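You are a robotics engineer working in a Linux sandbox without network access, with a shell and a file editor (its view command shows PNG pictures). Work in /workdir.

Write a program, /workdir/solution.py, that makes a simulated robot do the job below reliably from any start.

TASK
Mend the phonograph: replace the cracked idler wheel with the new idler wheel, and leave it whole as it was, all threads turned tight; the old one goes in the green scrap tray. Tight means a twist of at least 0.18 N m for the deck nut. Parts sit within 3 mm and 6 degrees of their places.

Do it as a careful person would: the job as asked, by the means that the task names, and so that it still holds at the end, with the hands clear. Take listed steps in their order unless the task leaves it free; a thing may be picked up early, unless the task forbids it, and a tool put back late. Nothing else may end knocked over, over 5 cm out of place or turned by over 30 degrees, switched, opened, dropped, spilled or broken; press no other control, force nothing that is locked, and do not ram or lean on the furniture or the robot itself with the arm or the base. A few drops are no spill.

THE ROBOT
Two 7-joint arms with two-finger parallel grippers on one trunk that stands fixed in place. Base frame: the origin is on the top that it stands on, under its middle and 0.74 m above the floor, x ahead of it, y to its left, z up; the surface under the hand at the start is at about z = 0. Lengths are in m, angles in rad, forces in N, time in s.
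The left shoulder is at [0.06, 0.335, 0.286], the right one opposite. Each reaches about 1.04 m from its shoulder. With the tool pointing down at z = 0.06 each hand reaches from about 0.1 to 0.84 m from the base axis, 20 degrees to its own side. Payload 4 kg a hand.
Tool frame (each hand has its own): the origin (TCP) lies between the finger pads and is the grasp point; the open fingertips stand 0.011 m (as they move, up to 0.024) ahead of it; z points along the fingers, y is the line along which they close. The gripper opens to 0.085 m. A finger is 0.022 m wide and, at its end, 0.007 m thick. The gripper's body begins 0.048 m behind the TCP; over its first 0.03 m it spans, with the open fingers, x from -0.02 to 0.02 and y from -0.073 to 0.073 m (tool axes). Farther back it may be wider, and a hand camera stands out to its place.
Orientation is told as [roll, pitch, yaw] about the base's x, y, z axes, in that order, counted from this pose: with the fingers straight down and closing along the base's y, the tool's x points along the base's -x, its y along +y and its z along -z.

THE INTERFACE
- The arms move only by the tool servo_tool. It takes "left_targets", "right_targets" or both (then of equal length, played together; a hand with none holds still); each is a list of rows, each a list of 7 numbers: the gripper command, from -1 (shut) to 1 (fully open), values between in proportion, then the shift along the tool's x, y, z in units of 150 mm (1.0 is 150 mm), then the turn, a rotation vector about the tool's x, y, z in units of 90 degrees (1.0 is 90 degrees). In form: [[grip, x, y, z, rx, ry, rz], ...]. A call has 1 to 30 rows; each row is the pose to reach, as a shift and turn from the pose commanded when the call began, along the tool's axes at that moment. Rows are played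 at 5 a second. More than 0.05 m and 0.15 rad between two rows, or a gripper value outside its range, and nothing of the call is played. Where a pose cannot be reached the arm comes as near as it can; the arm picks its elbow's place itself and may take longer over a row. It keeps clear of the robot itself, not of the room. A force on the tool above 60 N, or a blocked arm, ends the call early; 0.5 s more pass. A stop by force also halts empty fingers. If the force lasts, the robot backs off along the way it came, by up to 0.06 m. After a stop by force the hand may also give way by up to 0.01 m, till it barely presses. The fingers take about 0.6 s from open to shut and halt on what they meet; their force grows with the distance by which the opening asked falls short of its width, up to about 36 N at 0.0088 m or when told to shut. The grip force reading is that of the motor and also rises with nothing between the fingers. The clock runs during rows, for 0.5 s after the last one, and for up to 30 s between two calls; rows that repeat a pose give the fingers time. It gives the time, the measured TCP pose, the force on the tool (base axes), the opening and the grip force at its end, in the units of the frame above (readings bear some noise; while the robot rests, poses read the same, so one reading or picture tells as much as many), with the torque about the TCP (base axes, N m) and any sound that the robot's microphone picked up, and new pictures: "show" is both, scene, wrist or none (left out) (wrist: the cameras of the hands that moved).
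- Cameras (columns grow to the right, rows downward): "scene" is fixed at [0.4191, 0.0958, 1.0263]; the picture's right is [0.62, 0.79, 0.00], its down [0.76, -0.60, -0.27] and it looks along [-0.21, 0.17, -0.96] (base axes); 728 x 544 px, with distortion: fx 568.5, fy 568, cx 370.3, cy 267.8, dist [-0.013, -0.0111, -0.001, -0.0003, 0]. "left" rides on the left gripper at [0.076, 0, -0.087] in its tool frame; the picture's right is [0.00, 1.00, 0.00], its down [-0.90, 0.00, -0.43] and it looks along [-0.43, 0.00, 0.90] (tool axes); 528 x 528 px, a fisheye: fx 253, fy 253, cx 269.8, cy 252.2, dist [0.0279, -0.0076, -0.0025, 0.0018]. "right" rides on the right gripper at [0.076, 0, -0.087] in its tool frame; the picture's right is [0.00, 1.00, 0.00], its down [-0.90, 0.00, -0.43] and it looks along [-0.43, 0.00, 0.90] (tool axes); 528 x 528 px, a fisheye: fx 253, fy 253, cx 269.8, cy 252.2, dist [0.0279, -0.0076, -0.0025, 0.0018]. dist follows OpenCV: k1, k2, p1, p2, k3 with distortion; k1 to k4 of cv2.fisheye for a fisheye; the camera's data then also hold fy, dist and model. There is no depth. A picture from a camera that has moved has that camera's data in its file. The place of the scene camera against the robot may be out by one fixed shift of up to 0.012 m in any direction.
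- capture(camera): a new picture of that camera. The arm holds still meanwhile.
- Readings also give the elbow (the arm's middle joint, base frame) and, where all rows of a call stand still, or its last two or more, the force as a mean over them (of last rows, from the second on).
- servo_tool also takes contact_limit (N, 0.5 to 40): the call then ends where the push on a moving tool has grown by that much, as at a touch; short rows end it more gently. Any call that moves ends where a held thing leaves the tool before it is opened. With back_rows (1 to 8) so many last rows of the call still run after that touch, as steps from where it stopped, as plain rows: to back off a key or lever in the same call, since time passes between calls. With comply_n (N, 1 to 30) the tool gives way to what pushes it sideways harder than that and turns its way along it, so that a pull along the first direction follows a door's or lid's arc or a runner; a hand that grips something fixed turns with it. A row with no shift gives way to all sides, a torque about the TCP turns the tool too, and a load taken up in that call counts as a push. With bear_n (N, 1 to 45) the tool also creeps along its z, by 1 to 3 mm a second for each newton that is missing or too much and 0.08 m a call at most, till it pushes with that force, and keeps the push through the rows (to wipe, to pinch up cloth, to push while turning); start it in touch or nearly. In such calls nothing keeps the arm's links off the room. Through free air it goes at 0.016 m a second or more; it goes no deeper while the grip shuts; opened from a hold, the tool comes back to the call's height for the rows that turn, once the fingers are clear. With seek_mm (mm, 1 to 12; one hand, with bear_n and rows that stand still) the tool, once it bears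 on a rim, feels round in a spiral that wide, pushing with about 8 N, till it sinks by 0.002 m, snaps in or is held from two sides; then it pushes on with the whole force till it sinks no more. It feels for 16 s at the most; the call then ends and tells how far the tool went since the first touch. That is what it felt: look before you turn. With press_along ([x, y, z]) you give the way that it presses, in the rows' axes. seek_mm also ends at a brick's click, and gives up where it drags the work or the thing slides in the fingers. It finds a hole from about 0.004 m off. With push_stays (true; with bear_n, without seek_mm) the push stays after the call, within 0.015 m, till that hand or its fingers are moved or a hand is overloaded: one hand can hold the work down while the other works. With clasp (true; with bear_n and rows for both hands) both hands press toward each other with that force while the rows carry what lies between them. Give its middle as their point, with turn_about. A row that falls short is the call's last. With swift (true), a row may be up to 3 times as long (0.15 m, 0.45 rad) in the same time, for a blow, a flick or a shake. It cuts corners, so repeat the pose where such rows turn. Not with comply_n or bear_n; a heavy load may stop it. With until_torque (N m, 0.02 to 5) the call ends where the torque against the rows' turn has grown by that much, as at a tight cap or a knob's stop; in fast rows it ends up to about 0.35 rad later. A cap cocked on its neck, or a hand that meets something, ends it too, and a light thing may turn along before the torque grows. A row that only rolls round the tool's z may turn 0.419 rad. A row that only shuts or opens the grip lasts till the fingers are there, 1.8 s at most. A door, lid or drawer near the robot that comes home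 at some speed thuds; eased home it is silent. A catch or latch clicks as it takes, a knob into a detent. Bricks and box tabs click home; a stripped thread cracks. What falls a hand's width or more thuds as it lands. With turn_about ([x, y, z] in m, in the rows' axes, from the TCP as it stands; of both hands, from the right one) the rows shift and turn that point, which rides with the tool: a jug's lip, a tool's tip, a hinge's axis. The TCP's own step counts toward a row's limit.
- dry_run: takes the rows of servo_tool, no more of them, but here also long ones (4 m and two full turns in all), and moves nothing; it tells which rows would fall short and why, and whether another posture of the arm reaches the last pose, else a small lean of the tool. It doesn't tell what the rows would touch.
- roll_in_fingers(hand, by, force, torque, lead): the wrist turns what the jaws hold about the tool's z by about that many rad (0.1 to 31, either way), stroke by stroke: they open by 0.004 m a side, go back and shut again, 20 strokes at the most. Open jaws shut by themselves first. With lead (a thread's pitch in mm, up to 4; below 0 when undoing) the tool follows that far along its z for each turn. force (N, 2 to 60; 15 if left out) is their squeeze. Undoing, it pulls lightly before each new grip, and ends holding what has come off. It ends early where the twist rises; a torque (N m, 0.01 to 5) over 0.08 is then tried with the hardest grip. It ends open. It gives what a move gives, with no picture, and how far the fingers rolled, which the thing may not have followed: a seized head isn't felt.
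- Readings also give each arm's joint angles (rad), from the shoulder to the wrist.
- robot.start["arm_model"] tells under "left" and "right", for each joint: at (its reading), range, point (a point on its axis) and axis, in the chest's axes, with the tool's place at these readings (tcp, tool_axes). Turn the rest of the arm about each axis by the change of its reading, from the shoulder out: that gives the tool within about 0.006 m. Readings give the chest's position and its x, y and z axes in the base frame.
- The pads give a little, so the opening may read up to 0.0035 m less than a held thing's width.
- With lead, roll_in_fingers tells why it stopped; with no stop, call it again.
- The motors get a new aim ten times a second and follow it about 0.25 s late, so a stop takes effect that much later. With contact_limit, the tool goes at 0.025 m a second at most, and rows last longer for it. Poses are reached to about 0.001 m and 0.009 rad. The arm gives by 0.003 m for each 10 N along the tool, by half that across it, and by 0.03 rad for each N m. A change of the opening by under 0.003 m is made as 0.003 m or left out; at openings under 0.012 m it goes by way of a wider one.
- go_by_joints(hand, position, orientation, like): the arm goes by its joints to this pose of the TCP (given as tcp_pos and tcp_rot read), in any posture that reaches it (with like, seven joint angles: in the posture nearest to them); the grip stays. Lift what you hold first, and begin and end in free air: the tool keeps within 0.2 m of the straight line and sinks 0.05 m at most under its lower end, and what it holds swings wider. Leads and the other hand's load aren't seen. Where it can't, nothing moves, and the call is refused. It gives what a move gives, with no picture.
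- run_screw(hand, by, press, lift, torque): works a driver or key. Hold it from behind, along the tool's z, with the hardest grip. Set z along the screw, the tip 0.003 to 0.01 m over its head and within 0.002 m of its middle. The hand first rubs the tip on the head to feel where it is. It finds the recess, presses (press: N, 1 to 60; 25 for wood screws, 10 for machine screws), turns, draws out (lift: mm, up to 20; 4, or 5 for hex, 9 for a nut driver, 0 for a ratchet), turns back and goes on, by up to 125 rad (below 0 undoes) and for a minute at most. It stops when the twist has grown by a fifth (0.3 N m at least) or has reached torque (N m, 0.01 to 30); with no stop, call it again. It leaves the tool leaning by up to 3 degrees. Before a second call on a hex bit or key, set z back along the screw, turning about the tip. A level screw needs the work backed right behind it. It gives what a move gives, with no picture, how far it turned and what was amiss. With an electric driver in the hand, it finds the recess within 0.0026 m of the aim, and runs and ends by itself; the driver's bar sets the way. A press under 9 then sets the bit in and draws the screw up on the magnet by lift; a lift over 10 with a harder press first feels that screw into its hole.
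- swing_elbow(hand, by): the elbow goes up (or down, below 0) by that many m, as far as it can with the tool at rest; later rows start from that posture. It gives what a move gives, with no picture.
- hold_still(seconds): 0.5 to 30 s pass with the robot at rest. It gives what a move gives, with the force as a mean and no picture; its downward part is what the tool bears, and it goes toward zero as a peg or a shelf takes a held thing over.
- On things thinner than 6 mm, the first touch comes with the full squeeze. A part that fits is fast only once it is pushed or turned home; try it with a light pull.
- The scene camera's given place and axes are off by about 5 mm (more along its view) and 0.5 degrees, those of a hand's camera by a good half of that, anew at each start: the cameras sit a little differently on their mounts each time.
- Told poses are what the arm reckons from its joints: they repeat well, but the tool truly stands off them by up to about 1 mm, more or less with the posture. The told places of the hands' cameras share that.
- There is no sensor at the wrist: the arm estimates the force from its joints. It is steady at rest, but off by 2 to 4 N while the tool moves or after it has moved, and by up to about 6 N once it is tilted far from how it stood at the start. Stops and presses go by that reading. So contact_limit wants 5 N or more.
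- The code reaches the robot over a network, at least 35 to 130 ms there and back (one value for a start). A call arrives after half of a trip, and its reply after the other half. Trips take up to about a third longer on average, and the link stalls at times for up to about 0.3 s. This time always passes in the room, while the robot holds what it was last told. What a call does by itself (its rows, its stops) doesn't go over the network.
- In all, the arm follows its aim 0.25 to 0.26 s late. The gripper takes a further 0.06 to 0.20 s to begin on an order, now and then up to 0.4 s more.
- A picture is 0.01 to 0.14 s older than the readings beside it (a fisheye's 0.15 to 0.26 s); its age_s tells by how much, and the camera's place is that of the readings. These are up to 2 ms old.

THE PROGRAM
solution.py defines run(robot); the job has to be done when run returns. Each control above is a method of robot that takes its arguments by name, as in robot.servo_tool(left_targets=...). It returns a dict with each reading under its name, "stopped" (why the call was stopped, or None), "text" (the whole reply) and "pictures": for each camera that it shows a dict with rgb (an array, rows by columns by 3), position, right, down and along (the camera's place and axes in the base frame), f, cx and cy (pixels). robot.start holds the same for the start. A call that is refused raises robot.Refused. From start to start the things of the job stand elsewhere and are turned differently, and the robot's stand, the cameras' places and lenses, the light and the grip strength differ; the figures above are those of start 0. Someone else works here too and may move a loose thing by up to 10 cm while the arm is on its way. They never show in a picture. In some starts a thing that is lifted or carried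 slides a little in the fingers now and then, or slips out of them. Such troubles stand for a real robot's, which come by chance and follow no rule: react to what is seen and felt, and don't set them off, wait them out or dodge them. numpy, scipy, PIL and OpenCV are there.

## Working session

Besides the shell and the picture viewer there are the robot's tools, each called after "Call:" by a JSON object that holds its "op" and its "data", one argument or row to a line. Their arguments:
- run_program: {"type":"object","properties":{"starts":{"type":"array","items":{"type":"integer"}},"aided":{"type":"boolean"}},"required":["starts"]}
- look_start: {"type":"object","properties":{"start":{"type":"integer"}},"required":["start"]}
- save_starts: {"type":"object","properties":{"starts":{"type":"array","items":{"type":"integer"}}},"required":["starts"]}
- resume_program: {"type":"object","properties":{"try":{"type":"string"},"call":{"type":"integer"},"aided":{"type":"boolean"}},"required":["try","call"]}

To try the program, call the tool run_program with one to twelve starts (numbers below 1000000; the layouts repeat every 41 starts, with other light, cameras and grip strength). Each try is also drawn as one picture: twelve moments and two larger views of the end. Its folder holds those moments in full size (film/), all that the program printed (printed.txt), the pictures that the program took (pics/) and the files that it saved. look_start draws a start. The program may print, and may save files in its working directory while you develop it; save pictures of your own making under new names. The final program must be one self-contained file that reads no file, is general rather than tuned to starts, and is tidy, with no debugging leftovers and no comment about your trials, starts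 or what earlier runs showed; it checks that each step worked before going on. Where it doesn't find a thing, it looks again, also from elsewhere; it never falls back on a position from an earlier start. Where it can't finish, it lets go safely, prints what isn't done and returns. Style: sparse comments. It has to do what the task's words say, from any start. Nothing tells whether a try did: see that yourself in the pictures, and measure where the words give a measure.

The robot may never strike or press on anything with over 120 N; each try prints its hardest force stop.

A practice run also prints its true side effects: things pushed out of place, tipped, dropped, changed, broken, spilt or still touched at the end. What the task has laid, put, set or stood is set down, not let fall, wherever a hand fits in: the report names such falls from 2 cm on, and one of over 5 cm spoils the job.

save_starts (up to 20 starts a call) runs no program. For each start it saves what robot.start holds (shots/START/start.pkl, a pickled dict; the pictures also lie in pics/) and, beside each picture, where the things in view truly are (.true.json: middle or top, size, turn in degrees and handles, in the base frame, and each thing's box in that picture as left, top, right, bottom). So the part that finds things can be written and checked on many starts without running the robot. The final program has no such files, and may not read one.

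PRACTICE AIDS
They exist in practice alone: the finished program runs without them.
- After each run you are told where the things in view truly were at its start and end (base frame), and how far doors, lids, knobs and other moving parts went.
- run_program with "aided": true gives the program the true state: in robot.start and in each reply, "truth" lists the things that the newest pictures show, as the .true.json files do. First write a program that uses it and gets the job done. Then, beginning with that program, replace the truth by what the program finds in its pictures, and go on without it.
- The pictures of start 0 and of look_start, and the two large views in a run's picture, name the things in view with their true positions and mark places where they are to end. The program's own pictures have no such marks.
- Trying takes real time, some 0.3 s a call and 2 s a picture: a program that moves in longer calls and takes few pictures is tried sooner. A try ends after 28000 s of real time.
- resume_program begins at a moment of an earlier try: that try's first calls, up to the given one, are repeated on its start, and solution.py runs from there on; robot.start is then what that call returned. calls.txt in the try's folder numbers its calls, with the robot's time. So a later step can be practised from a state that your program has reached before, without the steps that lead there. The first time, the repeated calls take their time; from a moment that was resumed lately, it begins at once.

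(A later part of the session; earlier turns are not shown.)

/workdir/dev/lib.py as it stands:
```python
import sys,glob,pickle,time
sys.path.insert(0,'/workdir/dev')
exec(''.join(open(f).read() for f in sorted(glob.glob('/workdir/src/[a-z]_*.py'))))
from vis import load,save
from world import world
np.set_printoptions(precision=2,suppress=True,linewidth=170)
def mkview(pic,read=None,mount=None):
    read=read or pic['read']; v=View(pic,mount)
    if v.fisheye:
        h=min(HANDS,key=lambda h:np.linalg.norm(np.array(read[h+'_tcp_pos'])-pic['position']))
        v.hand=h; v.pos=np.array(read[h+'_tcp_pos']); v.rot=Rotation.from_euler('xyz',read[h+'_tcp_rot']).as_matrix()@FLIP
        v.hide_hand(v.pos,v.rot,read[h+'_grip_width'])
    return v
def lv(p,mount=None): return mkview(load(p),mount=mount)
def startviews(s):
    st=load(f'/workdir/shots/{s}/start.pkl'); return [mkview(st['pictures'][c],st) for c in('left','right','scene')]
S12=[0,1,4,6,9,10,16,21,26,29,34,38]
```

```bash
cd /workdir; cat dev/t1.py; echo ----; cat dev/t2.py; echo ----; cat dev/t5.py; echo ---; cat runs/014_start3/printed.txt | tail -60 | cut -c1-260; head -20 runs/014_start3/calls.txt | cut -c1-200
```

```text
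exec(open('dev/lib.py').read())
T=[]
for p in ['runs/015_start0/survey_left.pkl','runs/015_start9/c2.pkl','runs/006_start3/7.pkl','runs/010_start3/9.pkl']:
    v=lv(p); im=(v.rgb*(0.5+0.5*v.free[...,None])+(1-v.free[...,None])*[0,0,90]).clip(0,255).astype(np.uint8)
    cls=sum(v.tone(k)[...,None]*np.array(c) for k,c in dict(wood=(150,90,40),plain=(90,90,90),pale=(160,160,160),red=(255,0,0),green=(0,200,0),yellow=(255,255,0),blue=(0,0,255),dark=(-60,-60,0)).items())
    T.append(np.vstack([im,cls.clip(0,255).astype(np.uint8)]))
save('a',cv2.resize(np.hstack(T),None,fx=.8,fy=.8))
for s in S12:
    w=world(s); V=[lv(f'runs/015_start{s}/{n}.pkl') for n in('survey_left','survey_right')]; t=time.time()
    p,sc=max((sweep([v],CASE_PATTERN,(0.35,0),0.6,0.006,ALL_YAWS) for v in V),key=lambda r:r[1])
    o=f"{s} case {(p[:2]-w['c'])*1e3} {np.degrees(wrap(p[3]-w['yaw'])):.0f} {sc:.2f}"
    p,sc=max((sweep([v],TRAY_PATTERN,(0.3,0),0.7,0.005,ALL_YAWS[:23]) for v in V),key=lambda r:r[1])
    o+=f" tray {(p[:2]-w['tray'])*1e3} {sc:.2f}"
    p,sc=max((sweep([v],WHEEL_PATTERN,(0.3,0),0.7,0.002) for v in V),key=lambda r:r[1])
    o+=f" wheel {(p[:2]-w['new'])*1e3} {sc:.2f}"
    p,sc=sweep(V+startviews(s)[:2],LEAFLET_PATTERN,w['c'],0.65,0.008,ALL_YAWS)
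    if w['leaf']: o+=f" leaf {(p[:2]-w['leaf']['centre'][:2])*1e3} {np.degrees(wrap(p[3]-np.radians(w['leaf']['yaw']))):.0f} {sc:.2f}"
    print(o,round(time.time()-t,1))
----
exec(open('dev/lib.py').read())
G=dict(deck=rectangle((-.105,.105),(-.095,.095),.055,.059,LIGHTER),mat=circle(.081,.078,.078,DARKER),ring=circle(.019,.078,NOWHERE,YELLOWER),
 n1=circle(.0128,.059,.074,YELLOWER,STUDS[0]),n2=circle(.0128,.059,.074,YELLOWER,STUDS[1]),b1=circle(.003,.074,.074,DARKER,STUDS[0]),b2=circle(.003,.074,.074,DARKER,STUDS[1]))
E=np.vstack([G[k] for k in ('deck','mat','ring','n1','n2')])
MS=np.r_[[.003]*3,[.006]*3]
T=[];M={}
for s in S12:
    w=world(s); 
    try: V=[lv(f'runs/015_start{s}/c{i}.pkl') for i in range(5)]
    except FileNotFoundError: continue
    V.append(lv(f'runs/015_start{s}/survey_{V[0].hand}.pkl')); t=time.time()
    p=np.r_[w['c']+.004,0,w['yaw']+.02]
    p=snap(V[0],E,p,.015,.0015,np.radians(np.arange(-4,5)))
    p,m,sup=refine(V,E,p,[.01,.01,0,.05],MS,(10,7,4,2,1.5))
    for v in V: v.mount=m
    M[s]=m
    o=f"{s} {V[0].hand} pos {(p[:2]-w['c'])*1e3} {np.degrees(wrap(p[3]-w['yaw'])):.2f} mount {m[:3]*1e3} {np.degrees(m[3:])} sup {sup:.2f} t{time.time()-t:.1f}\n    "
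    for k,e in G.items():
        r=[]
        for v in V[1:5]:
            pts,n,f,c=match(v,e,p,m,1.5)
            if len(pts): r+=list(np.sum((f-v.project(carry(p,pts)))*n,1)[c>.5])
        o+=f"{k} {np.mean(r):+.2f}±{np.std(r):.2f} "
    o+='\n    '
    for v in V:
        q,_,su=refine([v],E,p,[.01,.01,.01,.05]); o+=f"{np.r_[(q-p)[:3]*1e3,np.degrees(q[3]-p[3])].round(1)} "
    print(o)
    if s in(9,16):
        v=V[2]; im=cv2.resize(v.rgb.astype(np.uint8),None,fx=2,fy=2,interpolation=cv2.INTER_CUBIC)
        pts,n,f,c=match(v,np.vstack(list(G.values())),p,m,1.5)
        for u in v.project(carry(p,pts)): cv2.circle(im,tuple((u*2+.5).round().astype(int)),1,(0,255,0),-1)
        T.append(im[60:760,100:950])
save('a',np.hstack(T)); pickle.dump(M,open('dev/mounts.pkl','wb'))
----
exec(open('dev/lib.py').read()); exec(open('dev/reg.py').read())
p,m=pickle.load(open('dev/m3.pkl','rb'))
D=[[lv(f'runs/010_start3/{i}.pkl',m),p.copy()] for i in(3,4,5,6,10,11,12,16,20)]
RED=np.array([.5,-.8,-.3])
G=lambda P:dict(a=rectangle((P['x0'],P['x1']),(-P['y'],P['y']),P['n'],P['f'],LIGHTER),o=rectangle((P['X0'],P['X1']),(-P['Y'],P['Y']),0,P['Z'],RED),d=circle(P['dr'],P['dz'],P['dz'],LIGHTER))
P=dict(x0=-.0985,x1=.095,y=.089,n=.055,f=.02,X0=-.11,X1=.16,Y=.1,Z=.055,dr=.028,dz=.035)
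regress('open',P,G,['x0','x1','y','n','f','X1','Y','Z','dr','dz'],D,[.003,.003,0,.02],6)
print([((d[1]-p)*1e3).round(1) for d in D])
# tonearm head
for n,z,px in (('c2',.075,[(757,943),(810,950),(793,1048),(740,1040)]),('c1',.055,[(855,905),(903,915),(880,1022),(828,1015)])):
    w=world(16); q=np.r_[w['c'],0,w['yaw']]; v=lv(f'runs/015_start16/{n}.pkl',pickle.load(open('dev/mounts.pkl','rb'))[16]); eye=(v.lens['position']-q[:3])@turn(2,q[3])
    pts=np.array([[.05+(a-500)*.000333,-(b-875)*.000333,z] for a,b in px])
    for h in (.085,.092,.1): print(n,h,((eye+(pts-eye)*(eye[2]-h)/(eye[2]-z))[:,:2]*1e3).round().tolist())
---
turn 1038.2 [0.5168, 0.0997, 0.0894] [-0.007, 0.003, 2.173] F [-0.6, 1.1, 0.5] T [-0.16, -0.09, -0.12] w 0.0251 gf 39.8 stopped in row 27 (left hand): the torque grew by the amount asked; th
     1 [('phonograph c', [0.392, 0.162, 0.053], -170.0, 0), ('deck nut', [0.517, 0.101, 0.067], 22.0, 0), ('deck nut', [0.41, 0.326, 0.008], 151.0, 0)]
more 1039.4 [0.5168, 0.0997, 0.0894] [-0.007, 0.002, 2.147] F [-2.1, 0.9, 1.6] T [-0.14, -0.1, 0.06] w 0.0251 gf 39.7 
more 1040.5 [0.5168, 0.0997, 0.0893] [-0.005, 0.003, 2.108] F [-3.1, -0.2, 1.0] T [0.01, -0.45, 0.17] w 0.0251 gf 40.0 
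more 1041.7 [0.5167, 0.0996, 0.0893] [-0.008, -0.002, 2.069] F [-0.6, -0.2, -1.0] T [-0.2, -0.05, 0.41] w 0.0251 gf 40.3 
more 1042.8 [0.5167, 0.0996, 0.0893] [-0.009, -0.002, 2.03] F [0.1, -1.0, -0.8] T [-0.04, 0.21, 0.35] w 0.0257 gf 40.0 
more 1044.0 [0.5166, 0.0998, 0.0892] [-0.007, -0.002, 1.988] F [-0.4, -1.1, 0.3] T [0.13, -0.1, 0.23] w 0.0257 gf 39.7 
more 1045.2 [0.5165, 0.0997, 0.0892] [-0.007, -0.002, 1.947] F [0.8, -0.1, 0.6] T [-0.05, -0.07, 0.34] w 0.0257 gf 39.2 
more 1046.3 [0.5165, 0.0997, 0.0892] [-0.007, -0.002, 1.906] F [0.6, 0.2, 0.0] T [-0.17, -0.05, 0.43] w 0.0261 gf 39.4 
more 1047.5 [0.5164, 0.0999, 0.0891] [-0.005, -0.003, 1.867] F [-0.4, 0.2, 2.2] T [-0.14, 0.37, 0.03] w 0.0261 gf 39.8 
more 1048.6 [0.5165, 0.0995, 0.0891] [-0.005, -0.004, 1.824] F [0.7, -0.7, 0.3] T [-0.17, 0.42, 0.09] w 0.0261 gf 40.3 
more 1049.8 [0.5164, 0.0997, 0.0891] [-0.003, -0.003, 1.787] F [-1.2, 0.7, 1.2] T [-0.04, 0.0, 0.11] w 0.0261 gf 39.4 
more 1051.0 [0.5164, 0.0996, 0.0891] [-0.003, -0.004, 1.745] F [0.0, -0.2, 0.8] T [-0.12, 0.06, 0.15] w 0.0261 gf 39.7 
more 1052.1 [0.5163, 0.0997, 0.089] [-0.004, -0.003, 1.705] F [-1.1, 0.4, -0.1] T [-0.06, -0.18, 0.08] w 0.0257 gf 39.7 
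more 1053.3 [0.5163, 0.0994, 0.089] [-0.005, 0.0, 1.665] F [0.6, -0.2, -0.4] T [-0.1, 0.29, 0.11] w 0.0257 gf 39.8 
more 1054.4 [0.5163, 0.0992, 0.089] [-0.004, -0.002, 1.621] F [-2.1, 0.3, 1.4] T [0.06, 0.31, -0.07] w 0.0257 gf 40.3 
     2 [('phonograph c', [0.392, 0.162, 0.053], -170.0, 0), ('deck nut', [0.517, 0.101, 0.067], 14.0, 0), ('deck nut', [0.41, 0.326, 0.008], 151.0, 0)]
open 1056.3 [0.5163, 0.0992, 0.0889] [-0.003, -0.002, 1.618] F [0.3, -0.3, 0.0] T [0.06, 0.04, -0.09] w 0.0363 gf 0.0 
shut 1057.8 [0.5163, 0.0992, 0.0889] [-0.004, -0.002, 1.616] F [0.0, -0.2, 1.6] T [0.08, 0.25, -0.34] w 0.0251 gf 39.6 
undo 1059.0 [0.5163, 0.0993, 0.0889] [-0.002, 0.0, 1.641] F [0.0, -2.9, 0.1] T [0.03, -0.2, -0.36] w 0.0251 gf 39.2 
undo 1060.1 [0.5164, 0.0992, 0.089] [-0.004, -0.005, 1.67] F [-0.1, -3.1, -0.3] T [-0.14, 0.24, -0.38] w 0.0257 gf 39.7 
undo 1061.3 [0.5164, 0.0993, 0.0889] [-0.002, -0.002, 1.702] F [-1.2, -2.4, -0.5] T [-0.09, -0.33, -0.25] w 0.0257 gf 39.8 
undo 1062.5 [0.5165, 0.0993, 0.0889] [-0.002, -0.002, 1.733] F [0.6, -0.8, -0.4] T [-0.15, -0.09, -0.07] w 0.0257 gf 40.2 
undo 1064.4 [0.5165, 0.0993, 0.089] [-0.002, -0.002, 1.768] F [0.8, 1.0, -0.4] T [-0.34, 0.14, -0.21] w 0.0257 gf 39.8 
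undo 1065.5 [0.5166, 0.0993, 0.0891] [-0.002, -0.002, 1.789] F [0.3, 0.6, -0.9] T [0.03, -0.29, -0.2] w 0.0257 gf 40.0 
undo 1066.7 [0.5166, 0.0993, 0.0891] [-0.002, -0.002, 1.822] F [-1.4, 0.3, -0.3] T [0.16, -0.31, -0.34] w 0.0257 gf 39.0 
undo 1067.8 [0.5165, 0.0994, 0.0892] [-0.007, 0.002, 1.854] F [-0.2, -0.4, -0.3] T [0.06, -0.18, -0.31] w 0.0257 gf 40.1 
undo 1069.0 [0.5166, 0.0994, 0.0892] [-0.007, 0.002, 1.885] F [-1.0, -0.9, -0.5] T [0.19, -0.25, -0.36] w 0.0257 gf 39.3 
undo 1070.2 [0.5166, 0.0994, 0.0893] [-0.007, 0.002, 1.918] F [0.9, -0.6, -0.2] T [-0.05, 0.18, -0.1] w 0.0257 gf 39.5 
     3 [('phonograph c', [0.392, 0.162, 0.053], -170.0, 0), ('deck nut', [0.517, 0.101, 0.067], 31.0, 0), ('deck nut', [0.41, 0.326, 0.008], 151.0, 0)]
rif 1088.6 [0.5162, 0.1012, 0.0885] [-0.003, -0.009, 1.333] F [0.5, 0.6, -0.4] T [-0.14, 0.12, -0.08] w 0.038 gf 0.1 the twist at the wrist rose to the torque asked for
   >> fingers rolled: 1.239 | strokes: 3 | stopped: the twist at the wrist rose to the torque asked for
     4 [('phonograph c', [0.392, 0.162, 0.053], -170.0, 0), ('deck nut', [0.516, 0.101, 0.067], 10.0, 0), ('deck nut', [0.41, 0.326, 0.008], 151.0, 0)]
shut 1090.2 [0.5162, 0.1012, 0.0885] [-0.003, -0.009, 1.335] F [1.2, 0.9, -0.3] T [-0.17, -0.1, -0.04] w 0.0241 gf 40.3 
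undo 1091.3 [0.5162, 0.1011, 0.0885] [-0.002, -0.009, 1.355] F [0.9, -0.8, -0.9] T [0.07, 0.15, -0.25] w 0.0241 gf 39.4 
undo 1092.5 [0.5162, 0.101, 0.0885] [-0.001, -0.009, 1.38] F [0.1, -0.3, 0.1] T [0.03, -0.3, -0.37] w 0.0241 gf 39.7 
undo 1093.7 [0.5162, 0.1009, 0.0885] [0.0, -0.009, 1.409] F [-1.1, -0.6, 0.8] T [-0.1, 0.18, -0.49] w 0.0244 gf 39.7 
undo 1094.8 [0.5161, 0.101, 0.0884] [-0.004, -0.007, 1.44] F [0.8, 0.2, -0.2] T [-0.22, -0.04, -0.35] w 0.0244 gf 39.5 
undo 1096.0 [0.5161, 0.1009, 0.0884] [-0.004, -0.007, 1.475] F [0.0, 0.3, 0.1] T [-0.2, -0.14, -0.27] w 0.0244 gf 39.6 
undo 1097.1 [0.5161, 0.1009, 0.0884] [-0.002, -0.007, 1.503] F [0.0, 0.5, 0.5] T [-0.2, -0.12, -0.22] w 0.0244 gf 39.6 
undo 1098.3 [0.5161, 0.1009, 0.0884] [-0.002, -0.007, 1.53] F [0.3, 1.1, -0.3] T [-0.24, -0.02, -0.19] w 0.0244 gf 39.4 
undo 1099.7 [0.516, 0.101, 0.0883] [-0.005, -0.005, 1.564] F [-1.2, 0.5, 0.0] T [0.05, -0.42, -0.3] w 0.0244 gf 40.2 
     5 [('phonograph c', [0.392, 0.162, 0.053], -170.0, 0), ('deck nut', [0.516, 0.101, 0.067], 20.0, 0), ('deck nut', [0.41, 0.326, 0.008], 151.0, 0)]
1 2.9 s servo_tool
2 5.0 s servo_tool
3 5.8 s servo_tool
4 7.0 s servo_tool
5 8.0 s servo_tool
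6 9.0 s servo_tool
7 10.0 s servo_tool
8 10.0 s capture
9 11.6 s servo_tool
10 13.1 s servo_tool
11 15.0 s servo_tool
12 15.8 s servo_tool
13 15.8 s capture
14 17.6 s servo_tool
15 18.9 s servo_tool
16 21.4 s servo_tool
17 21.4 s capture
18 22.4 s servo_tool
19 23.3 s servo_tool
20 23.4 s capture
```

```bash
cd /workdir; df -h . | tail -1; du -sh runs; ls -la runs/015_start0/pics | head -20; cat runs/015_start0/pics/$(ls runs/015_start0/pics | grep json | head -1); echo; ls runs/013_start3 runs/012_start3; cat dev/vis.py | head -30; cat dev/v3.py
```

```text
/dev/vda        252G  2.0G   80G   3% /
402M	runs
total 5428
drwxr-xr-x 2 agent agent   4096 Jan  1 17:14 .
drwxr-xr-x 4 agent agent   4096 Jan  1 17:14 ..
-rw-r--r-- 1 agent agent    270 Jan  1  1970 000_left.json
-rw-r--r-- 1 agent agent 426804 Jan  1  1970 000_left.png
-rw-r--r-- 1 agent agent    270 Jan  1  1970 000_right.json
-rw-r--r-- 1 agent agent 402187 Jan  1  1970 000_right.png
-rw-r--r-- 1 agent agent    275 Jan  1  1970 000_scene.json
-rw-r--r-- 1 agent agent 482142 Jan  1  1970 000_scene.png
-rw-r--r-- 1 agent agent    270 Jan  1  1970 002_left.json
-rw-r--r-- 1 agent agent 432332 Jan  1  1970 002_left.png
-rw-r--r-- 1 agent agent    274 Jan  1  1970 003_right.json
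-rw-r--r-- 1 agent agent 404666 Jan  1  1970 003_right.png
-rw-r--r-- 1 agent agent    278 Jan  1  1970 006_left.json
-rw-r--r-- 1 agent agent 440949 Jan  1  1970 006_left.png
-rw-r--r-- 1 agent agent    277 Jan  1  1970 009_right.json
-rw-r--r-- 1 agent agent 412793 Jan  1  1970 009_right.png
-rw-r--r-- 1 agent agent    275 Jan  1  1970 010_scene.json
-rw-r--r-- 1 agent agent 487155 Jan  1  1970 010_scene.png
-rw-r--r-- 1 agent agent    276 Jan  1  1970 012_right.json
{"position": [0.4085, 0.5407, 0.3923], "right": [-0.0007, 1.0, -0.0025], "down": [0.902, 0.0018, 0.4317], "along": [0.4317, -0.002, -0.902], "f": 253.0, "cx": 269.8, "cy": 252.2, "fy": 253.0, "dist": [0.0279, -0.0076, -0.0025, 0.0018], "model": "fisheye", "age_s": 0.23}
runs/012_start3:
1.pkl
10.pkl
11.pkl
12.pkl
13.pkl
14.pkl
2.pkl
3.pkl
4.pkl
5.pkl
6.pkl
7.pkl
8.pkl
9.pkl
calls.txt
film
film.png
pics
printed.txt
solution.py

runs/013_start3:
1.pkl
2.pkl
3.pkl
4.pkl
5.pkl
6.pkl
7.pkl
8.pkl
calls.txt
film
film.png
pics
printed.txt
solution.py
import numpy as np, cv2, pickle
def project(pic,P):
    P=np.asarray(P,float); d=P-pic['position']
    x,y,z=d@pic['right'],d@pic['down'],d@pic['along']; k=pic['dist']
    if pic['model']=='fisheye':
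        r=np.hypot(x,y)+1e-12; t=np.arctan2(r,z); t2=t*t
        s=t*(1+t2*(k[0]+t2*(k[1]+t2*(k[2]+t2*k[3]))))/r
        u,v=x*s,y*s
    else:
        a,b=x/z,y/z; r2=a*a+b*b; s=1+r2*(k[0]+r2*(k[1]+r2*k[4]))
        u=a*s+2*k[2]*a*b+k[3]*(r2+2*a*a); v=b*s+k[2]*(r2+2*b*b)+2*k[3]*a*b
    return np.stack([pic['f']*u+pic['cx'],pic['fy']*v+pic['cy']],-1)
def warp(pic,o,ex,ey,w,h,res):
    U,V=np.meshgrid((np.arange(int(w/res))+.5)*res-w/2,(np.arange(int(h/res))+.5)*res-h/2)
    P=np.array(o)+U[...,None]*np.array(ex)+V[...,None]*np.array(ey)
    m=project(pic,P).astype(np.float32)
    return cv2.remap(pic['rgb'],m[...,0],m[...,1],cv2.INTER_CUBIC)
def load(p): return pickle.load(open(p,'rb'))
def save(n,im): cv2.imwrite('/workdir/pics/'+n+'.png',np.ascontiguousarray(im[...,::-1]))
import sys,glob; sys.path.insert(0,'dev')
from vis import *
def sheet(run,name,cols=7,sz=270,ids=None):
    fs=sorted(glob.glob(f'runs/{run}/[0-9]*.pkl'),key=lambda f:int(f.split('/')[-1][:-4]))
    T=[]
    for f in fs:
        n=int(f.split('/')[-1][:-4])
        if ids and n not in ids: continue
        im=load(f)['rgb'][90:420,105:435]; im=cv2.resize(im,(sz,sz),interpolation=cv2.INTER_AREA)
        cv2.putText(im,str(n),(3,18),0,0.6,(255,0,255),2); T.append(im)
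    while len(T)%cols: T.append(T[0]*0)
    save(name,np.vstack([np.hstack(T[i:i+cols]) for i in range(0,len(T),cols)]))
if __name__=='__main__': sheet(sys.argv[1],sys.argv[2])
```

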